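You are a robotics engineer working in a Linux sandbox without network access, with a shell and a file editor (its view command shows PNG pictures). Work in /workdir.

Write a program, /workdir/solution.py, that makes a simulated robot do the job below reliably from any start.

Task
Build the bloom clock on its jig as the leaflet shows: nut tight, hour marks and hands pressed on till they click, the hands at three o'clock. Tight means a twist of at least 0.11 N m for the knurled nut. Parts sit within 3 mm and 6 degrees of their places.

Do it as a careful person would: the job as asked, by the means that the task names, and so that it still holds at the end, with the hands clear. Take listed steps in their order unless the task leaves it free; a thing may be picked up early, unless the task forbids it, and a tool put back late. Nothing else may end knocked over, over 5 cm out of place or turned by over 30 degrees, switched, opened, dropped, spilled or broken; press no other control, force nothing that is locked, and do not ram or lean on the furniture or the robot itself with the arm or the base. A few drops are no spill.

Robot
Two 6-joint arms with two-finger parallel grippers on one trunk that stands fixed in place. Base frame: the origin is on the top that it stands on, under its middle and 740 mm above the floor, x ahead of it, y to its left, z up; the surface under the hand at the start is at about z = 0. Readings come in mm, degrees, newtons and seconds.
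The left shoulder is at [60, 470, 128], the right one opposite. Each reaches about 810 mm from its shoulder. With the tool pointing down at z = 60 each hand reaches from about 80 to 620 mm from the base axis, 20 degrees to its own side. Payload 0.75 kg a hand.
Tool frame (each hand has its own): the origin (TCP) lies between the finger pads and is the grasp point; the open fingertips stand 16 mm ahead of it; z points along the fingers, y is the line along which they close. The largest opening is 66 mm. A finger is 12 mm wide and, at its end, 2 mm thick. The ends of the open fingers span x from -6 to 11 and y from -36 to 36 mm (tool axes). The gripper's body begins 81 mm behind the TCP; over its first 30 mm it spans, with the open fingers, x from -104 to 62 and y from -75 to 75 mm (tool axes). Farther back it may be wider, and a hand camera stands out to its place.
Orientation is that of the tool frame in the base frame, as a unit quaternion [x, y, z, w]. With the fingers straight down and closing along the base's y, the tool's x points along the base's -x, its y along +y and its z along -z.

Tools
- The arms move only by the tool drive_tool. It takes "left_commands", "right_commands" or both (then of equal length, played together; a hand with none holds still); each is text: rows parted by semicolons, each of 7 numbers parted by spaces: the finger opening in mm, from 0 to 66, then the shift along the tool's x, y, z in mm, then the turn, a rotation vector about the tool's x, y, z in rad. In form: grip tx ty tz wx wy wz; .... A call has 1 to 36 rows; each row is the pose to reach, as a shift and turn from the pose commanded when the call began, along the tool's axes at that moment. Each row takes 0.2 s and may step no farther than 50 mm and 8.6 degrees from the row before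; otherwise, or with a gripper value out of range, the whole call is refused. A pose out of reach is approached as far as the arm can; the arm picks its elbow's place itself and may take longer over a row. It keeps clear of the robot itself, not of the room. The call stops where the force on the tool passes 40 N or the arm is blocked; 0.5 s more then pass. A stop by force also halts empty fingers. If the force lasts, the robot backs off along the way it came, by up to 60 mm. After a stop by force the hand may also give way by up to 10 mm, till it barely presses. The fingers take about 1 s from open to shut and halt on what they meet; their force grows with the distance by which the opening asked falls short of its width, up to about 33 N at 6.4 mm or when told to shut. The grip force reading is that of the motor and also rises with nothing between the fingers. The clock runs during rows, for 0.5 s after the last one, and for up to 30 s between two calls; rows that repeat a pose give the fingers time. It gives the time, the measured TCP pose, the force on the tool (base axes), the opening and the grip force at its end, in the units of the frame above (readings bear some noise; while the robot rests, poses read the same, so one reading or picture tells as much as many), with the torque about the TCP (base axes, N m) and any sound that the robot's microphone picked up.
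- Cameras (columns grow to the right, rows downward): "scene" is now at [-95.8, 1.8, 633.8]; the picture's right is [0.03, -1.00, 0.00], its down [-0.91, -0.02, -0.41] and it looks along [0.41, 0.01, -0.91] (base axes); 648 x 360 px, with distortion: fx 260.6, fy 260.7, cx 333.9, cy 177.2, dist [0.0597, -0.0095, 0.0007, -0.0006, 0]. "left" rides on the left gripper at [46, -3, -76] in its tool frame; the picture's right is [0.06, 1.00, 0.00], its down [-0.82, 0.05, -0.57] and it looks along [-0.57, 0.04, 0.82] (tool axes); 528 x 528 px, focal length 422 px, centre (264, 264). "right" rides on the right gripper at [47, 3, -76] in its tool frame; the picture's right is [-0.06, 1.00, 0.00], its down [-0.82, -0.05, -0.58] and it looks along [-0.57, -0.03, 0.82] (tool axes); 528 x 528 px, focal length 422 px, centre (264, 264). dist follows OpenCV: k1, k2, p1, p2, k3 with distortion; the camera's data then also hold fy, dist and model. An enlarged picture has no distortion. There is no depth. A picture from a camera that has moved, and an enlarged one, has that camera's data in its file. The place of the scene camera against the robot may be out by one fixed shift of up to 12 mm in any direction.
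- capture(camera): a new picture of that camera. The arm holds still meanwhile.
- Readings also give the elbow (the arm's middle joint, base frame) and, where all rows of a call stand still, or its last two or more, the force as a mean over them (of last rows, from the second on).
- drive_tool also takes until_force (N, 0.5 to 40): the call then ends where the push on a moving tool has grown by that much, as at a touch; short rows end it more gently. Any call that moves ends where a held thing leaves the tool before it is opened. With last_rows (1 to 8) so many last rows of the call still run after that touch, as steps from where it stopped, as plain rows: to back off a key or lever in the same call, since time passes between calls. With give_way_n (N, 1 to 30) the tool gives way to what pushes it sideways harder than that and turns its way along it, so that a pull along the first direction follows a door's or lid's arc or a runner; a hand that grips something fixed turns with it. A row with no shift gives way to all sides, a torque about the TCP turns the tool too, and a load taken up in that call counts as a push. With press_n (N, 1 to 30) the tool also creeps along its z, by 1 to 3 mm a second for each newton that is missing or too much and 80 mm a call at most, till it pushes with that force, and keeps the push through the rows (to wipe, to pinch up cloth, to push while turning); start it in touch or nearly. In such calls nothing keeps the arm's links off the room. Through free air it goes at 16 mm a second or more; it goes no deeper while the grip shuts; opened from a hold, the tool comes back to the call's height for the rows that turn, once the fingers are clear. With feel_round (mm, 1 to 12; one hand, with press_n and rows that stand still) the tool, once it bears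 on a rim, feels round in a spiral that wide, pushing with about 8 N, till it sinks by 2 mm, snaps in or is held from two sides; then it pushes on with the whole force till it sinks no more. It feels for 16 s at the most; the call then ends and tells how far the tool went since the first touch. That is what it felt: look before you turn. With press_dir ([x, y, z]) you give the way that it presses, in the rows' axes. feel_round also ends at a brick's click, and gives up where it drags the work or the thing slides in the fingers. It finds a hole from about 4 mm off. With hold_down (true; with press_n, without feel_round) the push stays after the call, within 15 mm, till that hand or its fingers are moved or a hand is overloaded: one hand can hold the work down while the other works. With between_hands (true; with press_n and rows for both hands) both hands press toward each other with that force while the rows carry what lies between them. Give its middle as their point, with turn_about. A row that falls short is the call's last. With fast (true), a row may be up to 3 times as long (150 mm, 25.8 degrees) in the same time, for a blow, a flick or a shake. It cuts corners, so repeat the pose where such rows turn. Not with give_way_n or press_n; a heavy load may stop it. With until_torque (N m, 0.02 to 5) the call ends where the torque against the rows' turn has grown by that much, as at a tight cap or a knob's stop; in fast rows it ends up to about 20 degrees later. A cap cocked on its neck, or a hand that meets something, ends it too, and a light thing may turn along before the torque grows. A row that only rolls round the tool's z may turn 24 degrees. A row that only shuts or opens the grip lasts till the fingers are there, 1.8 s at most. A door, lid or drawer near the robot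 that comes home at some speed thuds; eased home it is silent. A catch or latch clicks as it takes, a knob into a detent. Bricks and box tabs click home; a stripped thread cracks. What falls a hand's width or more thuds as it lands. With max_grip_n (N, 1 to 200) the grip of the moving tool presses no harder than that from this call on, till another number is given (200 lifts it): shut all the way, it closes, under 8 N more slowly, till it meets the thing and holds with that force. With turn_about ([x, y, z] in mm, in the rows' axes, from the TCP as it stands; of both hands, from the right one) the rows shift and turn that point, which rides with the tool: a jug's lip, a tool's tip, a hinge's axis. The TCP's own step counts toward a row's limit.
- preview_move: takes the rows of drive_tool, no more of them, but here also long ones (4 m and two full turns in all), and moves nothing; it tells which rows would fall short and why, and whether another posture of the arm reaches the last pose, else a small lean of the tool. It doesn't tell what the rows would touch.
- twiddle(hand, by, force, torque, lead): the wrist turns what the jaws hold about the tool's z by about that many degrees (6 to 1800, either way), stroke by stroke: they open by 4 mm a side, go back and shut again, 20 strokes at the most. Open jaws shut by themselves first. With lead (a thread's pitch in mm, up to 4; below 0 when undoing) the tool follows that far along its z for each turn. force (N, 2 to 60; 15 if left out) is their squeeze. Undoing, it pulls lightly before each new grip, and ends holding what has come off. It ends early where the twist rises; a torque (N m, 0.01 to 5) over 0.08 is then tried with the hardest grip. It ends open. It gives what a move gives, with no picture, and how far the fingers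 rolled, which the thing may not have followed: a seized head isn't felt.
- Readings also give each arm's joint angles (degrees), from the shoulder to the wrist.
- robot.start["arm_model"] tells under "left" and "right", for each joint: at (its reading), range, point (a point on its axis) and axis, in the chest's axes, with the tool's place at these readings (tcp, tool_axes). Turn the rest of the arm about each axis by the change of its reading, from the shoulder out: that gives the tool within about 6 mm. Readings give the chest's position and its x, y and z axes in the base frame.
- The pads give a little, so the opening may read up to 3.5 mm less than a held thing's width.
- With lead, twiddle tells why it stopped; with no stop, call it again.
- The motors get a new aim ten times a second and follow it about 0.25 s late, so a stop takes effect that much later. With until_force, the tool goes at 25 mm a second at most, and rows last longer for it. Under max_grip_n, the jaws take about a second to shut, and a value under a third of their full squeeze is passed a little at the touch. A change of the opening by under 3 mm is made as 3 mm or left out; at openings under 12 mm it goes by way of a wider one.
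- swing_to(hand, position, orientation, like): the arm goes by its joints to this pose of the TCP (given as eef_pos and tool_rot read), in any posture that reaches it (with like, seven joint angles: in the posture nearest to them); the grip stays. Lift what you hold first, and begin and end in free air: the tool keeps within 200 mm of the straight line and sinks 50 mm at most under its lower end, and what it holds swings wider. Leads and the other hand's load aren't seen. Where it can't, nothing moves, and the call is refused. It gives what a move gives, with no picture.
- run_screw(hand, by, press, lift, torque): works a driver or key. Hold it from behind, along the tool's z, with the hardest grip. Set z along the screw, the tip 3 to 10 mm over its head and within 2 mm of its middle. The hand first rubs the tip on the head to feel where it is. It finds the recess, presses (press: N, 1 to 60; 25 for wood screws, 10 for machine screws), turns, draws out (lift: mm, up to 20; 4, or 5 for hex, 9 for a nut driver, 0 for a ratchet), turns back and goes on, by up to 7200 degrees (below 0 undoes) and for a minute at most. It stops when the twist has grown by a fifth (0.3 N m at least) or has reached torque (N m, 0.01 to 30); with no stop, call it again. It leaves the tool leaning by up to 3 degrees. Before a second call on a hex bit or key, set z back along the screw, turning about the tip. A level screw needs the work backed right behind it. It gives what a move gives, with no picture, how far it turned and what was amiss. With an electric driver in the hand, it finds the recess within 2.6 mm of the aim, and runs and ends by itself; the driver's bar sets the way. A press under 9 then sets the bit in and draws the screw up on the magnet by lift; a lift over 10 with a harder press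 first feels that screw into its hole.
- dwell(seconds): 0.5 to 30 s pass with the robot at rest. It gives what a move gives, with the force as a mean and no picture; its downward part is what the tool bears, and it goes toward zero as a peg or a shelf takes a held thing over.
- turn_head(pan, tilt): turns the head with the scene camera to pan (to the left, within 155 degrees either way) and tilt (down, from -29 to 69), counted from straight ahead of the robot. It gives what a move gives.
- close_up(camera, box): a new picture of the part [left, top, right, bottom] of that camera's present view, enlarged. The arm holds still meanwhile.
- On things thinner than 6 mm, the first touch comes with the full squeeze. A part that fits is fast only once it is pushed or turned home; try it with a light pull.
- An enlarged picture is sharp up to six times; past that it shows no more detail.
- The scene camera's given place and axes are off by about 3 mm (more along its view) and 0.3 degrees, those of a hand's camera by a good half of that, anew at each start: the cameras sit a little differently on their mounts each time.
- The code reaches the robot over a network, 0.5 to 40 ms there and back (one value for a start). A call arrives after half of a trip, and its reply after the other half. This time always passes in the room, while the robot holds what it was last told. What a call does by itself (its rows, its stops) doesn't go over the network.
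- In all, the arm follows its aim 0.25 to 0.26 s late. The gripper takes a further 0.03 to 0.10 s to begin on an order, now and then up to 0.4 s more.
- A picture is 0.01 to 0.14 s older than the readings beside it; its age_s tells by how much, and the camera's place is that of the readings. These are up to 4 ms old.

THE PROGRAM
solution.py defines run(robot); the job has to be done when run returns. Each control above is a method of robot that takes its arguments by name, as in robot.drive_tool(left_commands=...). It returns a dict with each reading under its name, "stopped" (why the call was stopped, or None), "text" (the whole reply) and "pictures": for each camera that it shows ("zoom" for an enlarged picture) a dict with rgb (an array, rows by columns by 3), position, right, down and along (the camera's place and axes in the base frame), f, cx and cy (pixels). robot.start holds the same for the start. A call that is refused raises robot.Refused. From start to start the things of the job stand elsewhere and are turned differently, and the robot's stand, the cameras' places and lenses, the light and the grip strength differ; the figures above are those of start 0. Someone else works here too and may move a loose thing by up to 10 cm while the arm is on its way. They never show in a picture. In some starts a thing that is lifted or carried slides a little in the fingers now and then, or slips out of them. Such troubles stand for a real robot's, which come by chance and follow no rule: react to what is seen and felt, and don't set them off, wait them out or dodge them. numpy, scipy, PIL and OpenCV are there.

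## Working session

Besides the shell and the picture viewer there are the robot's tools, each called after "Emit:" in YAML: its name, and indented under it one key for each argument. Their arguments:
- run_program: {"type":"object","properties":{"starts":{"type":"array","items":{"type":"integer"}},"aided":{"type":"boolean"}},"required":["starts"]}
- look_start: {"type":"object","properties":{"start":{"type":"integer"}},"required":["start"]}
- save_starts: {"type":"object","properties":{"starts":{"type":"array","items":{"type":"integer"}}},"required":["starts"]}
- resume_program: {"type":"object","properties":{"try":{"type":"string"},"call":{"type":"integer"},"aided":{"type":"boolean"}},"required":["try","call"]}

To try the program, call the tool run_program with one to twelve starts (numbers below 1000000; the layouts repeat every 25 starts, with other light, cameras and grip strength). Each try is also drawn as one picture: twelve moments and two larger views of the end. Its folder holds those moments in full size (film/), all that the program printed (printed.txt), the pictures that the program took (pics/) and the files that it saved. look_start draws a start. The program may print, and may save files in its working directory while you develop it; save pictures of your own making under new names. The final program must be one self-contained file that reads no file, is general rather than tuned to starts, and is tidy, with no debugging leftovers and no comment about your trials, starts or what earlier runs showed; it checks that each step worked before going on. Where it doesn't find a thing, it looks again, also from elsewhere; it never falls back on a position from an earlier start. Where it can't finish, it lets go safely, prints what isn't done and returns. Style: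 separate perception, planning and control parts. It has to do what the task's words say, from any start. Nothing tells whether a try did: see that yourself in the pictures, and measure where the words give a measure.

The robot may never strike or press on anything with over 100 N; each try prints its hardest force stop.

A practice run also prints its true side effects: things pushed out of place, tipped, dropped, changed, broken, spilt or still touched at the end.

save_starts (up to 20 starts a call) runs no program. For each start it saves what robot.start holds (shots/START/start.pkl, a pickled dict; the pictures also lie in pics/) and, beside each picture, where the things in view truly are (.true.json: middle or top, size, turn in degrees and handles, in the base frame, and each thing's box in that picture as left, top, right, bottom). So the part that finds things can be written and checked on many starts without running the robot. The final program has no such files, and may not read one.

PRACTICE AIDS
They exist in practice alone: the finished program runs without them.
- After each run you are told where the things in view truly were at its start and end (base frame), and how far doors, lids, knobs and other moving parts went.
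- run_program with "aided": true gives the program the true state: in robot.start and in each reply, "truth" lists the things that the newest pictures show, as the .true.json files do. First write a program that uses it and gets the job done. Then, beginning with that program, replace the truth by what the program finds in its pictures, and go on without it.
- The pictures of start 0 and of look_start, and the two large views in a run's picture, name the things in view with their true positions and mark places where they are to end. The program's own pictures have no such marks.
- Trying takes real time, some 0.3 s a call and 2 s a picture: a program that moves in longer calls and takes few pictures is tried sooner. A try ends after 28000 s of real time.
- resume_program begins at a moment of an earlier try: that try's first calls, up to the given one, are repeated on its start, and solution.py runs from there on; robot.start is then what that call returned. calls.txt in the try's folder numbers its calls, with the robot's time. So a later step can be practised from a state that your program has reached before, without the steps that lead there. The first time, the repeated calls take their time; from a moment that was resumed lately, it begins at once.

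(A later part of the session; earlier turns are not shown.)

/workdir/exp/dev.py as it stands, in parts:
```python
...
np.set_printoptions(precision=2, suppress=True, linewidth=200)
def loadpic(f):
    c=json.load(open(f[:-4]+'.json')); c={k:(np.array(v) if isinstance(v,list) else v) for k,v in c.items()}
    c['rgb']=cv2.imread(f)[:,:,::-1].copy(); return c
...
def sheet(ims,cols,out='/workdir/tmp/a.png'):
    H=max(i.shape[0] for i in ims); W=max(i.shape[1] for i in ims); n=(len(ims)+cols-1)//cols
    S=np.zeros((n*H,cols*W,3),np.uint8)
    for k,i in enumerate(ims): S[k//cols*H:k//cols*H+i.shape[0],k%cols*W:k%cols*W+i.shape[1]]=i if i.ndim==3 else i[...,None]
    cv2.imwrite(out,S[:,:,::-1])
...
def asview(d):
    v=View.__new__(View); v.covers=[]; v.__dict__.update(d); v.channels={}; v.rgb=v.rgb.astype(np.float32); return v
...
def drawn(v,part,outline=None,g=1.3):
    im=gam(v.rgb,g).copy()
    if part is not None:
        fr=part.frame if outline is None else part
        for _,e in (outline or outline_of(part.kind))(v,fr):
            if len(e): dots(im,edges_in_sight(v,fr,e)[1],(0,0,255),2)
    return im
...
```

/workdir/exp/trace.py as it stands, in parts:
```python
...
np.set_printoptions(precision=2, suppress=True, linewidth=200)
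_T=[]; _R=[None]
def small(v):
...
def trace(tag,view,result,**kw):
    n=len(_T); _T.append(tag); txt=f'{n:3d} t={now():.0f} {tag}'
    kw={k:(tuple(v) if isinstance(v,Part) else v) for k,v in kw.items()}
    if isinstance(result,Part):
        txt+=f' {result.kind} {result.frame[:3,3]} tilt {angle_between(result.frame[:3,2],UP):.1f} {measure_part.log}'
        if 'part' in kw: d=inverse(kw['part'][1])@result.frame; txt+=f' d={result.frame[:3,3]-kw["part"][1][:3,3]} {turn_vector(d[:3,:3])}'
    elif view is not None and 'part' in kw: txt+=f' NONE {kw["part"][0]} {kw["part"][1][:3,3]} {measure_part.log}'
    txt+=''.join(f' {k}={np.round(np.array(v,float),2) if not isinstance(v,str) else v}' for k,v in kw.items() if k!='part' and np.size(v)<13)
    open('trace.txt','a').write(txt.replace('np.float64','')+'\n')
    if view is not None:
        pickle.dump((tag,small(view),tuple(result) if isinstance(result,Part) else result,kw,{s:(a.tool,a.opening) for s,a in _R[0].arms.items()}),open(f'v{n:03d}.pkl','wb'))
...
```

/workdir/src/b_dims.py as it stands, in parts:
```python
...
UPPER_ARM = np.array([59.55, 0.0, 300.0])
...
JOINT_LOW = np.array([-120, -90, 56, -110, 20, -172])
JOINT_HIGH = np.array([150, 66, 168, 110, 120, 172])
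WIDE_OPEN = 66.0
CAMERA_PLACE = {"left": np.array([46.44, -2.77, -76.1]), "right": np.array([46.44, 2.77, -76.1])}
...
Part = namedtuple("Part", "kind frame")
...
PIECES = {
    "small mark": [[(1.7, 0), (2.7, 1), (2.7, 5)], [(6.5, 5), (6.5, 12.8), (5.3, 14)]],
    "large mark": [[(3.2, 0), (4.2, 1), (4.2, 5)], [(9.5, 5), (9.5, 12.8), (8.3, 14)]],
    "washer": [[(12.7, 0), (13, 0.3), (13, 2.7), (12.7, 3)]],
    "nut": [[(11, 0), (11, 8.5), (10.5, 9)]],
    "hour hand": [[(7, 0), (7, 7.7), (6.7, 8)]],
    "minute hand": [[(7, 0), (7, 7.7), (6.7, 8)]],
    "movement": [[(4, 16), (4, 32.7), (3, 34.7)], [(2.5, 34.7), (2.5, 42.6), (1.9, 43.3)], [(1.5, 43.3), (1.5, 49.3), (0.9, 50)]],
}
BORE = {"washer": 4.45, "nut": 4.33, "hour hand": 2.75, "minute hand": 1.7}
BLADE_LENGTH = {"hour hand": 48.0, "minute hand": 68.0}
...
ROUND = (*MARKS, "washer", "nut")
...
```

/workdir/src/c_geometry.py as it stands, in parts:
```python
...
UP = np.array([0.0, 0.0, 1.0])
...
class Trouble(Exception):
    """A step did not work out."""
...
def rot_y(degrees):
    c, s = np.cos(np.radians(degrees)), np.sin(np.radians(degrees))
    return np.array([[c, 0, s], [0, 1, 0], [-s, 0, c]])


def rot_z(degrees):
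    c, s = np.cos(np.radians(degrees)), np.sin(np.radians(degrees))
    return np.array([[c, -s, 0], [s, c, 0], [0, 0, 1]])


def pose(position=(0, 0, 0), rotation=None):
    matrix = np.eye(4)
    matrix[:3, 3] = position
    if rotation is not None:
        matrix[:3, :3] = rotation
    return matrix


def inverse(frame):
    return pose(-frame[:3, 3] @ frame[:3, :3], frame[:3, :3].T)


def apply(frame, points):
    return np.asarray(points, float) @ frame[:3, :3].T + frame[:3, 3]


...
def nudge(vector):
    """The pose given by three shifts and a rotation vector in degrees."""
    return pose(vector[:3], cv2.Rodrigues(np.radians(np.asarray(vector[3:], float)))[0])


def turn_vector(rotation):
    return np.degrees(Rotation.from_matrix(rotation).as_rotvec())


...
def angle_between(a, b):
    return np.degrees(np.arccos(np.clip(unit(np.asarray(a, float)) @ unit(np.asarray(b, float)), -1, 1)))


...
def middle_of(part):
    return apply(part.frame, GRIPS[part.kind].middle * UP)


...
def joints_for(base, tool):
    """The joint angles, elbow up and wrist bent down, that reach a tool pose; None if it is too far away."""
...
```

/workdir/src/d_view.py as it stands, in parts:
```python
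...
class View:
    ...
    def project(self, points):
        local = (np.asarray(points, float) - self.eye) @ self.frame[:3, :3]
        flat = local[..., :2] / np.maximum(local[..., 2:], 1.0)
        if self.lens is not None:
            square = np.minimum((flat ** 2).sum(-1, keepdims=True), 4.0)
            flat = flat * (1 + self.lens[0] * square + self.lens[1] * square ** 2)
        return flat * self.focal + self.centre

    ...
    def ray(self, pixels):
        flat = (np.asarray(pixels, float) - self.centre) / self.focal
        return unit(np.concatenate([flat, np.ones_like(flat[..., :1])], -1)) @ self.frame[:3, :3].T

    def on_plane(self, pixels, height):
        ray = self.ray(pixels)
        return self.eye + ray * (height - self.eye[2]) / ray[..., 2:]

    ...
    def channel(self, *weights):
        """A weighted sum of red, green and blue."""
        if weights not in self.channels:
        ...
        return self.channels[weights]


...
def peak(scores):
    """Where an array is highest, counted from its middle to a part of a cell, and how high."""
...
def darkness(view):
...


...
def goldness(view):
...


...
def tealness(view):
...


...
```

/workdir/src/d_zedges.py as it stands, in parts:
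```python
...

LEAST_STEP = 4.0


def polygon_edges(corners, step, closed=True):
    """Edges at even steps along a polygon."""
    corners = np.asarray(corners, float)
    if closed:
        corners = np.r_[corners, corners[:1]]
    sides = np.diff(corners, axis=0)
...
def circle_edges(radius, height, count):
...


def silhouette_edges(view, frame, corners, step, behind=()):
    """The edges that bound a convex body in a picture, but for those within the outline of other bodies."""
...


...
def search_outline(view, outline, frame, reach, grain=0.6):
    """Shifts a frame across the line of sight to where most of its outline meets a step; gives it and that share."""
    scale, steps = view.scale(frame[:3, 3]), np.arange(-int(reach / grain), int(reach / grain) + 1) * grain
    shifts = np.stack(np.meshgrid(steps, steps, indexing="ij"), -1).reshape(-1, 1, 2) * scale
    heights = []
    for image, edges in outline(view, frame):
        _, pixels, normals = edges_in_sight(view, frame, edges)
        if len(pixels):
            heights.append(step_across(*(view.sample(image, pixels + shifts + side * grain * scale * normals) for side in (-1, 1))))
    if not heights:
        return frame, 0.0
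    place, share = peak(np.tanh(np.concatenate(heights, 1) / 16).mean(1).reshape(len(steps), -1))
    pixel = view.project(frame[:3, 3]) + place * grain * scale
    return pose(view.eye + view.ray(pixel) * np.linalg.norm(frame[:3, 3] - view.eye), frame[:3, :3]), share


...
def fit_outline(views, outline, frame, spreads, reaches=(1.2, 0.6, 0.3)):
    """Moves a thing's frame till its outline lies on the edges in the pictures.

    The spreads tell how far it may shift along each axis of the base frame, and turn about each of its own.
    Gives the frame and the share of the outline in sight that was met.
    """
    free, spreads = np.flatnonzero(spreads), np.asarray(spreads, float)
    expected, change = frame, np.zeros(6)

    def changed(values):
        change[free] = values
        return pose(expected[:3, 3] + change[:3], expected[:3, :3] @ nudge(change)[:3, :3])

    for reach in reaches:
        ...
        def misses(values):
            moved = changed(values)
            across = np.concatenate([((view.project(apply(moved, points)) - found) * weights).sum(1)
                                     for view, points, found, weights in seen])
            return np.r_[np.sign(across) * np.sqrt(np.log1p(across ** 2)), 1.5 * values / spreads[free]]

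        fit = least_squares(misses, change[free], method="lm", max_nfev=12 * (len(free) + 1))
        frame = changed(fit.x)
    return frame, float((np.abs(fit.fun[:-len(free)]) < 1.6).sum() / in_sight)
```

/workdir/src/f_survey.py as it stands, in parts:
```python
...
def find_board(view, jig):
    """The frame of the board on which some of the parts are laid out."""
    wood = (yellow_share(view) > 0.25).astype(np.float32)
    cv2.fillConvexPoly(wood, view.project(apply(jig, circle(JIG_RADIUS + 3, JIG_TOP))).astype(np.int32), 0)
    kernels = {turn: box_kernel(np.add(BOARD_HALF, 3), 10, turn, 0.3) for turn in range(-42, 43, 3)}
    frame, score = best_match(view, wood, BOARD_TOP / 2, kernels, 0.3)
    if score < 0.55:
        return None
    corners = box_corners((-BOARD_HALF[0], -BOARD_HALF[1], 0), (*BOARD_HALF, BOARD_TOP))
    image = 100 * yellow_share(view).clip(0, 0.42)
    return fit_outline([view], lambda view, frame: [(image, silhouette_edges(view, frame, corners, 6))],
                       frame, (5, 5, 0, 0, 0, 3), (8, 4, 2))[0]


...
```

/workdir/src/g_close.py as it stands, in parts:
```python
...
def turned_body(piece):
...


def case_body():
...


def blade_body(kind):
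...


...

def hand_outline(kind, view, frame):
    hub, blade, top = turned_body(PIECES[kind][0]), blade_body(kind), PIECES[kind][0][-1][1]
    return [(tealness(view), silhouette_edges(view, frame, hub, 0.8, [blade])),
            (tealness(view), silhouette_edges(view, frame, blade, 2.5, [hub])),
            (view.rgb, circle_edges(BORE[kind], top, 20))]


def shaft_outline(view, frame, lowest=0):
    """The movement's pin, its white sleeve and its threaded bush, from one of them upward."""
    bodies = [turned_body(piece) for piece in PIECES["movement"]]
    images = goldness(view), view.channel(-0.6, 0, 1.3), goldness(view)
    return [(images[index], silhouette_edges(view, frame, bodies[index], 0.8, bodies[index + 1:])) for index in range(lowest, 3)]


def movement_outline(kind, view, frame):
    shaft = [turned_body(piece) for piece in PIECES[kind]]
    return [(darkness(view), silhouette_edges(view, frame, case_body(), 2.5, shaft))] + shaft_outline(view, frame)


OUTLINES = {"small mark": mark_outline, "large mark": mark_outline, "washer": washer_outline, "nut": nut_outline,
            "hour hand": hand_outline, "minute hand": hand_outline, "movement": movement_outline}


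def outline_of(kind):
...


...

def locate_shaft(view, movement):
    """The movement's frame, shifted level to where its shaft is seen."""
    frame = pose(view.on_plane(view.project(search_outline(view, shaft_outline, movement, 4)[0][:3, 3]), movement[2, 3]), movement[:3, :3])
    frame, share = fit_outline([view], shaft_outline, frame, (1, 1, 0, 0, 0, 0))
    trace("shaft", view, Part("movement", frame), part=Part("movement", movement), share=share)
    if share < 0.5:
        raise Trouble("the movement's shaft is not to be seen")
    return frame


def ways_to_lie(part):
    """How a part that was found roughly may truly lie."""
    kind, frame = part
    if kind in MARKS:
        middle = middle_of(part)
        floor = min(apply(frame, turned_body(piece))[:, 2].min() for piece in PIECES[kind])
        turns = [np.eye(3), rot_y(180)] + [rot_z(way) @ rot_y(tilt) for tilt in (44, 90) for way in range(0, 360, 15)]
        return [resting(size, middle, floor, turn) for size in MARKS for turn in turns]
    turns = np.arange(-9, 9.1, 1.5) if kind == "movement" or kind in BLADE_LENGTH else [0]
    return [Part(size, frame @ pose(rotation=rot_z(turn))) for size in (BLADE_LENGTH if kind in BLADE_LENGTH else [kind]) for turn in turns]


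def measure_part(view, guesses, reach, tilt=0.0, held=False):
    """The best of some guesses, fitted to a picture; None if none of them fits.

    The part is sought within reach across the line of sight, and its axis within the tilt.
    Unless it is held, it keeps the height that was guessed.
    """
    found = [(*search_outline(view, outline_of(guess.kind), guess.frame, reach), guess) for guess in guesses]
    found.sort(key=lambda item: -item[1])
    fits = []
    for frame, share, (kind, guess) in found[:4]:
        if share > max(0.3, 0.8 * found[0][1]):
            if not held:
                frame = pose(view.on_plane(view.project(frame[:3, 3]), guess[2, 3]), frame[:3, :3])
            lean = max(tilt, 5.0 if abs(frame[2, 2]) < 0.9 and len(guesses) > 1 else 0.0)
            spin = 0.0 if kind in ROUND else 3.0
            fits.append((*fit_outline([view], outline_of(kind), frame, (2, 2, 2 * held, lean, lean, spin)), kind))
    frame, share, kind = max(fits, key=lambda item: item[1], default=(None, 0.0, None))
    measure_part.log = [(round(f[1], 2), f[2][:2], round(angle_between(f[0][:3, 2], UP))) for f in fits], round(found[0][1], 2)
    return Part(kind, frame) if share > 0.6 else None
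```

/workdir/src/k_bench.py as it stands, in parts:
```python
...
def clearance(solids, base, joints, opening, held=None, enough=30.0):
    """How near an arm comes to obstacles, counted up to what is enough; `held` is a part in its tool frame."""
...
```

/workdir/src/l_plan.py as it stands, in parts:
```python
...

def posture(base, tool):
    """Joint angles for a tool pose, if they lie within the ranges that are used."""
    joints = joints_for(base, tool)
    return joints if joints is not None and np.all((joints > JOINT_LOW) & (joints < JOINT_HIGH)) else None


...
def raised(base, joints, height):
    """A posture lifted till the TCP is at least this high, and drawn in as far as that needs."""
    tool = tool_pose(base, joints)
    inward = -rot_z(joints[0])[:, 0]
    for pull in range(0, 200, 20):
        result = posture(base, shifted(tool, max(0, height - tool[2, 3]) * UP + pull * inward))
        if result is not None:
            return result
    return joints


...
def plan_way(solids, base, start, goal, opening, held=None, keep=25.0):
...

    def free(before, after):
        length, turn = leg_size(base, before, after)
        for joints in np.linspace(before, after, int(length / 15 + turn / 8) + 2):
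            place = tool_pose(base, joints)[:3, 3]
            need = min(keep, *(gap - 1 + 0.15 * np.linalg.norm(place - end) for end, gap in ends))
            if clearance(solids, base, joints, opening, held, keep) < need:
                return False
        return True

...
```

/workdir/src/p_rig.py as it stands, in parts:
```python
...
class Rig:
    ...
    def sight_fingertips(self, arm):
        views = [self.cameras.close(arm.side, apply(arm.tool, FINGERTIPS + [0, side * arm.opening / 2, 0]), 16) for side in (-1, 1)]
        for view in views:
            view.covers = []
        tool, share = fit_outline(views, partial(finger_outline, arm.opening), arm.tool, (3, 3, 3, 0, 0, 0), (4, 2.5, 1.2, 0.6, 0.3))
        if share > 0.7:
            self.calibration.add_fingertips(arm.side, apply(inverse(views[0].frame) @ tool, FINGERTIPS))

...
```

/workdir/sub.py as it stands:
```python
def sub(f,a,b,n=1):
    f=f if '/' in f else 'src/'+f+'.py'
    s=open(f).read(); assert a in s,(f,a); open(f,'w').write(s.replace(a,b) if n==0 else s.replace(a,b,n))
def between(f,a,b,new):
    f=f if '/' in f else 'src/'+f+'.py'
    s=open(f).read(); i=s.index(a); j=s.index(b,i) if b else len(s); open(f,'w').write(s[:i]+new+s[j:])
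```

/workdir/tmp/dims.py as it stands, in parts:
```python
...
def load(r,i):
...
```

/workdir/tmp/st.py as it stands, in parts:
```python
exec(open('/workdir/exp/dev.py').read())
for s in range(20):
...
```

View /workdir/tmp/a.png

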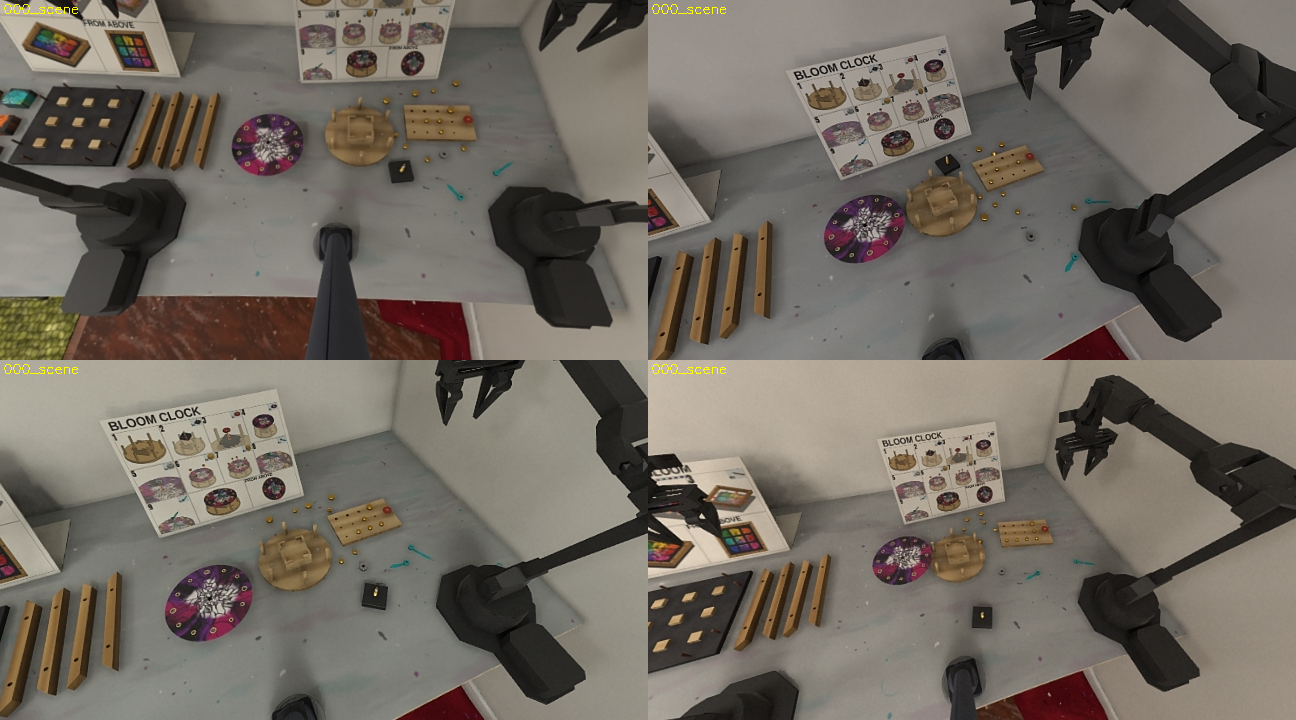

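```bash
cd /workdir && python3 - <<'E'
import json,glob
out=[]
for s in range(20):
    for f in glob.glob(f'shots/{s}/pics/*.true.json'):
        d=json.load(open(f)); d=d if isinstance(d,list) else d.get('things',d)
        for t in d:
            if 'movement' in t['name']: out.append((s,t.get('yaw')))
print(sorted(set(out)))
E
cat > tmp/ed.py <<'E'
from sub import *
sub('b_dims','''WIDE_OPEN = 66.0''','''# The back of the right elbow has to stay on this side of the wall.
ELBOW_LEAST_Y = -542.0
WIDE_OPEN = 66.0''')
sub('b_dims','''    "hour hand": [[(7, 0), (7, 7.7), (6.7, 8)]],
    "minute hand": [[(7, 0), (7, 7.7), (6.7, 8)]],''','''    "hour hand": [[(6.97, 0), (6.97, 7.55), (6.53, 8)]],
    "minute hand": [[(6.97, 0), (6.97, 7.55), (6.53, 8)]],''')
sub('b_dims','"hour hand": 2.75, "minute hand": 1.7}','"hour hand": 2.69, "minute hand": 1.67}')
sub('l_plan','''def posture(base, tool):
    """Joint angles for a tool pose, if they lie within the ranges that are used."""
    joints = joints_for(base, tool)
    return joints if joints is not None and np.all((joints > JOINT_LOW) & (joints < JOINT_HIGH)) else None
''','''def elbow_room(base, joints):
    """How much farther the back of the elbow may go toward the wall."""
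    return apply(base, rot_z(joints[0]) @ rot_y(joints[1]) @ (UPPER_ARM * UP))[1] - ELBOW_LEAST_Y


def posture(base, tool):
    """Joint angles for a tool pose, if they lie within the ranges that are used."""
    joints = joints_for(base, tool)
    usable = joints is not None and np.all((joints > JOINT_LOW) & (joints < JOINT_HIGH)) and elbow_room(base, joints) > 0
    return joints if usable else None
''')
sub('l_plan','''    """A posture lifted till the TCP is at least this high, and drawn in as far as that needs."""''','''    """A posture lifted till the TCP is at least this high, and drawn in or out as far as that needs."""''')
sub('l_plan','for pull in range(0, 200, 20):','for pull in sorted(range(-200, 200, 20), key=abs):')
sub('l_plan','''            if clearance(solids, base, joints, opening, held, keep) < need:''','''            if elbow_room(base, joints) < least_room or clearance(solids, base, joints, opening, held, keep) < need:''')
sub('l_plan','''
    def free(before, after):''','''    least_room = min(elbow_room(base, start), 0) - 3

    def free(before, after):''')
between('g_close','def hand_outline','OUTLINES = ','''def hand_outline(kind, view, frame):
    hub, blade, (radius, top) = turned_body(PIECES[kind][0]), blade_body(kind), PIECES[kind][0][-1]
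    return [(tealness(view), silhouette_edges(view, frame, hub, 1.0, [blade])),
            (tealness(view), silhouette_edges(view, frame, blade, 2.0, [hub])),
            (view.rgb, np.r_[circle_edges(BORE[kind], top, 16), circle_edges(radius, top, 20)])]


def shaft_outline(lowest, view, frame):
    """The movement's threaded bush, its white sleeve and its pin, from a height upward."""
    images = goldness(view), view.channel(-0.6, 0, 1.3), goldness(view)
    shown = [(image, turned_body([(radius, max(height, lowest)) for radius, height in piece]))
             for image, piece in zip(images, PIECES["movement"]) if piece[-1][1] > lowest + 1]
    return [(image, silhouette_edges(view, frame, body, 0.6, [above for _, above in shown[index + 1:]]))
            for index, (image, body) in enumerate(shown)]


def movement_outline(kind, view, frame):
    shaft = [turned_body(piece) for piece in PIECES[kind]]
    return [(darkness(view), silhouette_edges(view, frame, case_body(), 2.0, shaft))] + shaft_outline(0, view, frame)


''')
between('g_close','def locate_shaft','def ways_to_lie','''def locate_shaft(view, movement, lowest):
    """The movement's frame, shifted level to where its shaft is seen, which is bare from a height upward."""
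    outline, middle = partial(shaft_outline, lowest), (lowest + PIECES["movement"][-1][-1][1]) / 2
    seen = apply(search_outline(view, outline, movement, 4, 0.4)[0], middle * UP)
    frame = pose(view.on_plane(view.project(seen), movement[2, 3] + middle) - middle * UP, movement[:3, :3])
    frame, share = fit_outline([view], outline, frame, (1, 1, 0, 0, 0, 0), (0.8, 0.5, 0.3))
    trace("shaft", view, Part("movement", frame), part=Part("movement", movement), share=share)
    if share < 0.5:
        raise Trouble("the movement's shaft is not to be seen")
    return frame


''')
between('g_close','def measure_part',None,'''def ways_to_slip(part, closing):
    """How a part may have turned between fingers that close along a direction."""
    middle = pose(middle_of(part))
    pivots = [middle @ nudge(np.r_[0, 0, 0, angle * closing]) @ inverse(middle) for angle in range(-28, 29, 4)]
    spins = [0] if part.kind in ROUND else np.arange(-24, 24.1, 2)
    return [Part(part.kind, pivot @ part.frame @ pose(rotation=rot_z(spin))) for pivot in pivots for spin in spins]


def fit_part(view, guesses, reach, tilt=0.0, held=False):
    """The best of some guesses, fitted to a picture, and the share of its outline that is met there.

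    The part is sought within reach across the line of sight, and its axis within the tilt.
    Unless it is held, it keeps the height that was guessed.
    """
    found = [(*search_outline(view, outline_of(guess.kind), guess.frame, reach), guess) for guess in guesses]
    found.sort(key=lambda item: -item[1])
    fits = []
    for frame, share, (kind, guess) in found[:4]:
        if share > max(0.3, 0.8 * found[0][1]):
            if not held:
                frame = pose(view.on_plane(view.project(frame[:3, 3]), guess[2, 3]), frame[:3, :3])
            lean = max(tilt, 5.0 if abs(frame[2, 2]) < 0.9 and len(guesses) > 1 else 0.0)
            spin = 0.0 if kind in ROUND else 3.0
            fits.append((*fit_outline([view], outline_of(kind), frame, (2, 2, 2 * held, lean, lean, spin)), kind))
    frame, share, kind = max(fits, key=lambda item: item[1], default=(None, 0.0, None))
    LOG[:] = [(round(f[1], 2), f[2][:2], round(angle_between(f[0][:3, 2], UP))) for f in fits], round(found[0][1], 2)
    return Part(kind, frame), share


def measure_part(view, guesses, reach, tilt=0.0, held=False):
    """The best of some guesses, fitted to a picture; None if none of them fits."""
    part, share = fit_part(view, guesses, reach, tilt, held)
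    return part if share > 0.6 else None


def measure_in_fingers(view, part, closing):
    """A held part as it is seen, also if it has slid or turned; None if it is not there."""
    fits = [fit_part(view, [part], 5, 3.0, held=True)]
    if fits[0][1] < 0.88:
        seen, share = fit_part(view, ways_to_slip(part, closing), 7, 3.0, held=True)
        fits.append((seen, share - 0.05))
    seen, share = max(fits, key=lambda fit: fit[1])
    LOG[:] = [round(fit[1], 2) for fit in fits]
    return seen if share > 0.55 else None
''')
sub('exp/trace.py','measure_part.log','LOG',0)
sub('exp/trace.py','_T=[]; _R=[None]','_T=[]; _R=[None]; LOG=[]')
sub('exp/dev.py','def loadpic','LOG=[]\ndef trace(*a,**k): pass\ndef loadpic')
E
python3 tmp/ed.py && cat > tmp/t.py <<'E'
exec(open('/workdir/exp/dev.py').read())
ims=[]
def L(r,n):
    tag,v,res,kw,arms=pickle.load(open(f'runs/{r}_start0/v{n:03d}.pkl','rb')); return asview(v),Part(*kw['part']),arms
for n in (80,81,96,98,91):
    v,p,arms=L('035',n); t=time.time(); s=measure_in_fingers(v,p,arms['right'][0][:3,1]); print(n,LOG,s.frame[:3,3]-p.frame[:3,3],turn_vector(s.frame[:3,:3]@p.frame[:3,:3].T),round(time.time()-t,1)); ims.append(drawn(v,s))
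def trace(*a,**k): print(k['share'])
for n,low in ((82,34.7),(99,43.3),(102,43.3)):
    v,p,arms=L('035',n); f=locate_shaft(v,p.frame,low); print(n,f[:3,3]); ims.append(drawn(v,f,partial(shaft_outline,low)))
sheet([cv2.resize(i,(400,400),interpolation=cv2.INTER_AREA) for i in ims],4)
E
python3 tmp/t.py
```

```text
[(0, 7.0), (1, -160.0), (2, -70.0), (3, -64.0), (4, -58.0), (5, 57.0), (6, -70.0), (7, -78.0), (8, -144.0), (9, 35.0), (10, -34.0), (11, -80.0), (12, 46.0), (13, -109.0), (14, -178.0), (15, 155.0), (16, -165.0), (17, 81.0), (18, 135.0), (19, -32.0)]
80 [0.95] [-0.22  0.18 -0.49] [-0.07  1.65 -0.08] 0.0
81 [0.69, 0.86] [ 1.21 -0.04  0.62] [-1.77 -4.29 18.99] 1.3
96 [0.98] [ 0.25 -0.15 -0.76] [-0.51 -0.33  0.48] 0.0
98 [1.0] [-0.16 -0.47  1.27] [1.43 0.06 0.32] 0.0
91 [0.56, 0.87] [-0.1   0.17 -1.07] [  2.23   0.55 -11.32] 1.8
0.975609756097561
82 [309.47 -56.76  40.  ]
1.0
99 [309.16 -56.8   40.  ]
1.0
102 [308.96 -57.16  40.  ]
```

View /workdir/tmp/a.png

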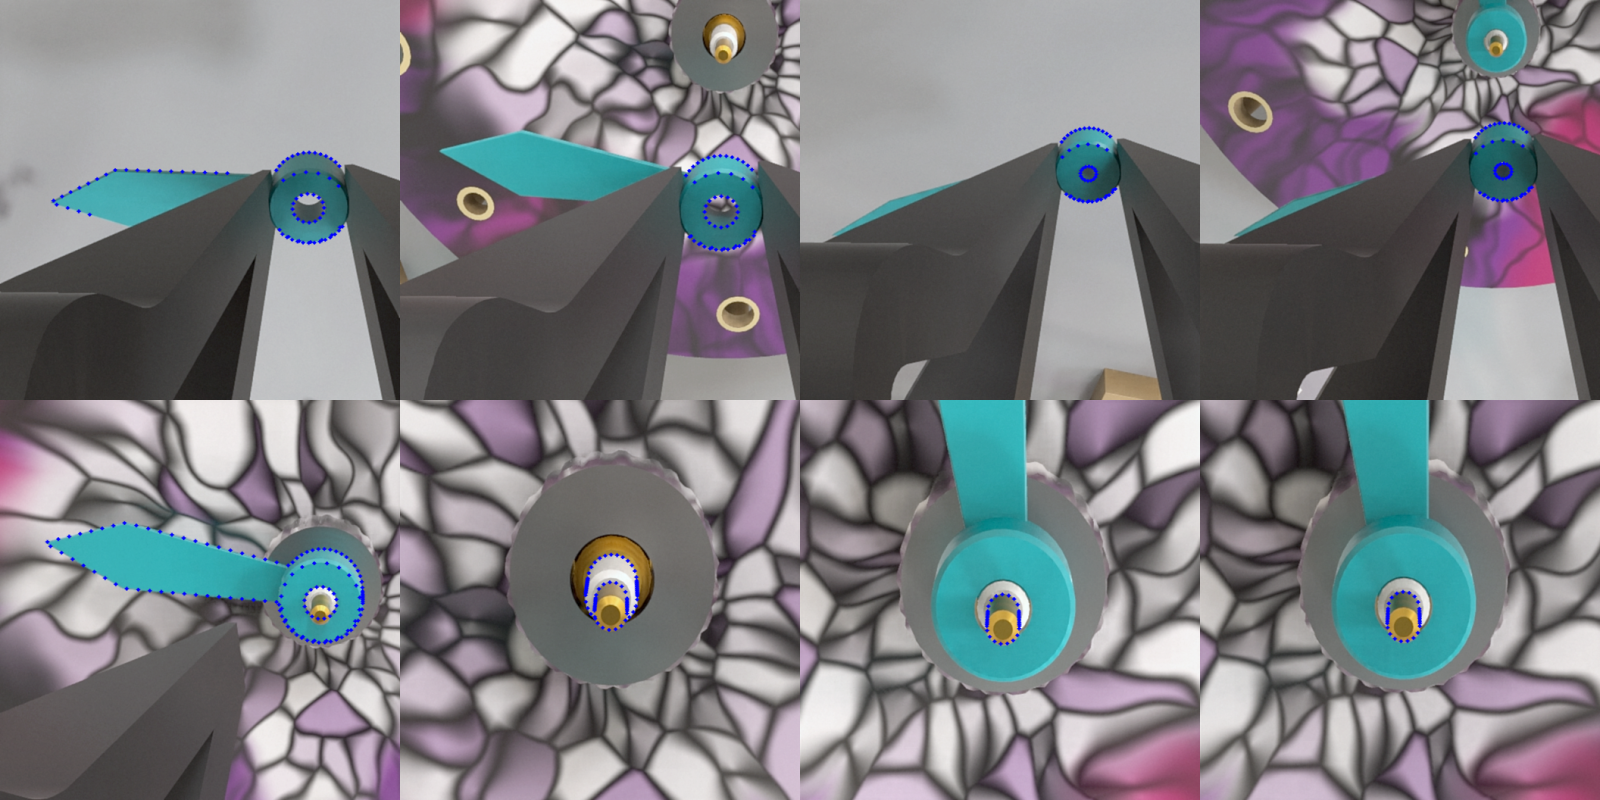

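```bash
cd /workdir && cat > tmp/ed.py <<'E'
from sub import *
sub('d_zedges','''LEAST_STEP = 4.0
''','''LEAST_STEP = 4.0
# Where an outline lies best, the share of its edges in sight that are met there, and how many are in sight.
Fit = namedtuple("Fit", "frame share count")


def evidence(fit):
    return (fit.share - 0.45) * fit.count
''')
sub('d_zedges','''"""Shifts a frame across the line of sight to where most of its outline meets a step; gives it and that share."""''','''"""Shifts a frame across the line of sight to where most of its outline meets a step."""''')
sub('d_zedges','''        return frame, 0.0
    place, share = peak(np.tanh(np.concatenate(heights, 1) / 16).mean(1).reshape(len(steps), -1))''','''        return Fit(frame, 0.0, 0)
    heights = np.concatenate(heights, 1)
    place, share = peak(np.tanh(heights / 16).mean(1).reshape(len(steps), -1))''')
sub('d_zedges','''    return pose(view.eye + view.ray(pixel) * np.linalg.norm(frame[:3, 3] - view.eye), frame[:3, :3]), share''','''    return Fit(pose(view.eye + view.ray(pixel) * np.linalg.norm(frame[:3, 3] - view.eye), frame[:3, :3]), share, heights.shape[1])''')
sub('d_zedges','''    Gives the frame and the share of the outline in sight that was met.
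''','')
sub('d_zedges','''            return frame, 0.0

        def misses''','''            return Fit(frame, 0.0, 0)

        def misses''')
sub('d_zedges','''    return frame, float((np.abs(fit.fun[:-len(free)]) < 1.6).sum() / in_sight)''','''    return Fit(frame, float((np.abs(fit.fun[:-len(free)]) < 1.6).sum() / in_sight), in_sight)''')
sub('f_survey','(8, 4, 2))[0]','(8, 4, 2)).frame')
sub('g_close','search_outline(view, outline, movement, 4, 0.4)[0]','search_outline(view, outline, movement, 4, 0.4).frame')
sub('g_close','frame, share = fit_outline([view], outline, frame, (1,','frame, share, _ = fit_outline([view], outline, frame, (1,')
sub('p_rig','tool, share = fit_outline','tool, share, _ = fit_outline')
between('g_close','def fit_part',None,'''def fit_part(view, guesses, reach, tilt=0.0, held=False):
    """The kind and the fit of the best of some guesses.

    The part is sought within reach across the line of sight, and its axis within the tilt.
    Unless it is held, it keeps the height that was guessed.
    """
    found = [(search_outline(view, outline_of(guess.kind), guess.frame, reach), guess) for guess in guesses]
    found.sort(key=lambda item: -evidence(item[0]))
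    fits = []
    for (frame, _, _), (kind, guess) in found[:4]:
        if not held:
            frame = pose(view.on_plane(view.project(frame[:3, 3]), guess[2, 3]), frame[:3, :3])
        lean = max(tilt, 5.0 if abs(frame[2, 2]) < 0.9 and len(guesses) > 1 else 0.0)
        spin = 0.0 if kind in ROUND else 3.0
        fits.append((kind, fit_outline([view], outline_of(kind), frame, (2, 2, 2 * held, lean, lean, spin))))
    LOG[:] = [(round(f.share, 2), k[:2], round(angle_between(f.frame[:3, 2], UP))) for k, f in fits]
    return max(fits, key=lambda item: evidence(item[1]))


def measure_part(view, guesses, reach, tilt=0.0, held=False):
    """The best of some guesses, fitted to a picture; None if none of them fits."""
    kind, fit = fit_part(view, guesses, reach, tilt, held)
    return Part(kind, fit.frame) if fit.share > 0.6 else None


def measure_in_fingers(view, part, closing):
    """A held part as it is seen, also if it has slid or turned; None if it is not there."""
    _, fit = fit_part(view, [part], 5, 3.0, held=True)
    if fit.share < 0.88:
        _, slipped = fit_part(view, ways_to_slip(part, closing), 7, 3.0, held=True)
        LOG[:] = [round(fit.share, 2), round(slipped.share, 2)]
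        fit = slipped if evidence(slipped) > evidence(fit) + 3 else fit
    return Part(part.kind, fit.frame) if fit.share > 0.55 else None
''')
E
python3 tmp/ed.py && python3 tmp/t.py
```

```text
80 [(0.95, 'ho', 2)] [-0.22  0.18 -0.49] [-0.07  1.65 -0.08] 0.0
81 [0.69, 0.93] [1.34 0.08 0.41] [  0.25  -4.9  -12.42] 1.2
96 [(0.98, 'mi', 1)] [ 0.25 -0.15 -0.76] [-0.51 -0.33  0.48] 0.0
98 [(1.0, 'mi', 2)] [-0.16 -0.47  1.27] [1.43 0.06 0.32] 0.0
91 [0.56, 0.92] [-0.1   0.17 -1.07] [  2.23   0.55 -11.32] 1.6
0.975609756097561
82 [309.47 -56.76  40.  ]
1.0
99 [309.16 -56.8   40.  ]
1.0
102 [308.96 -57.16  40.  ]
```

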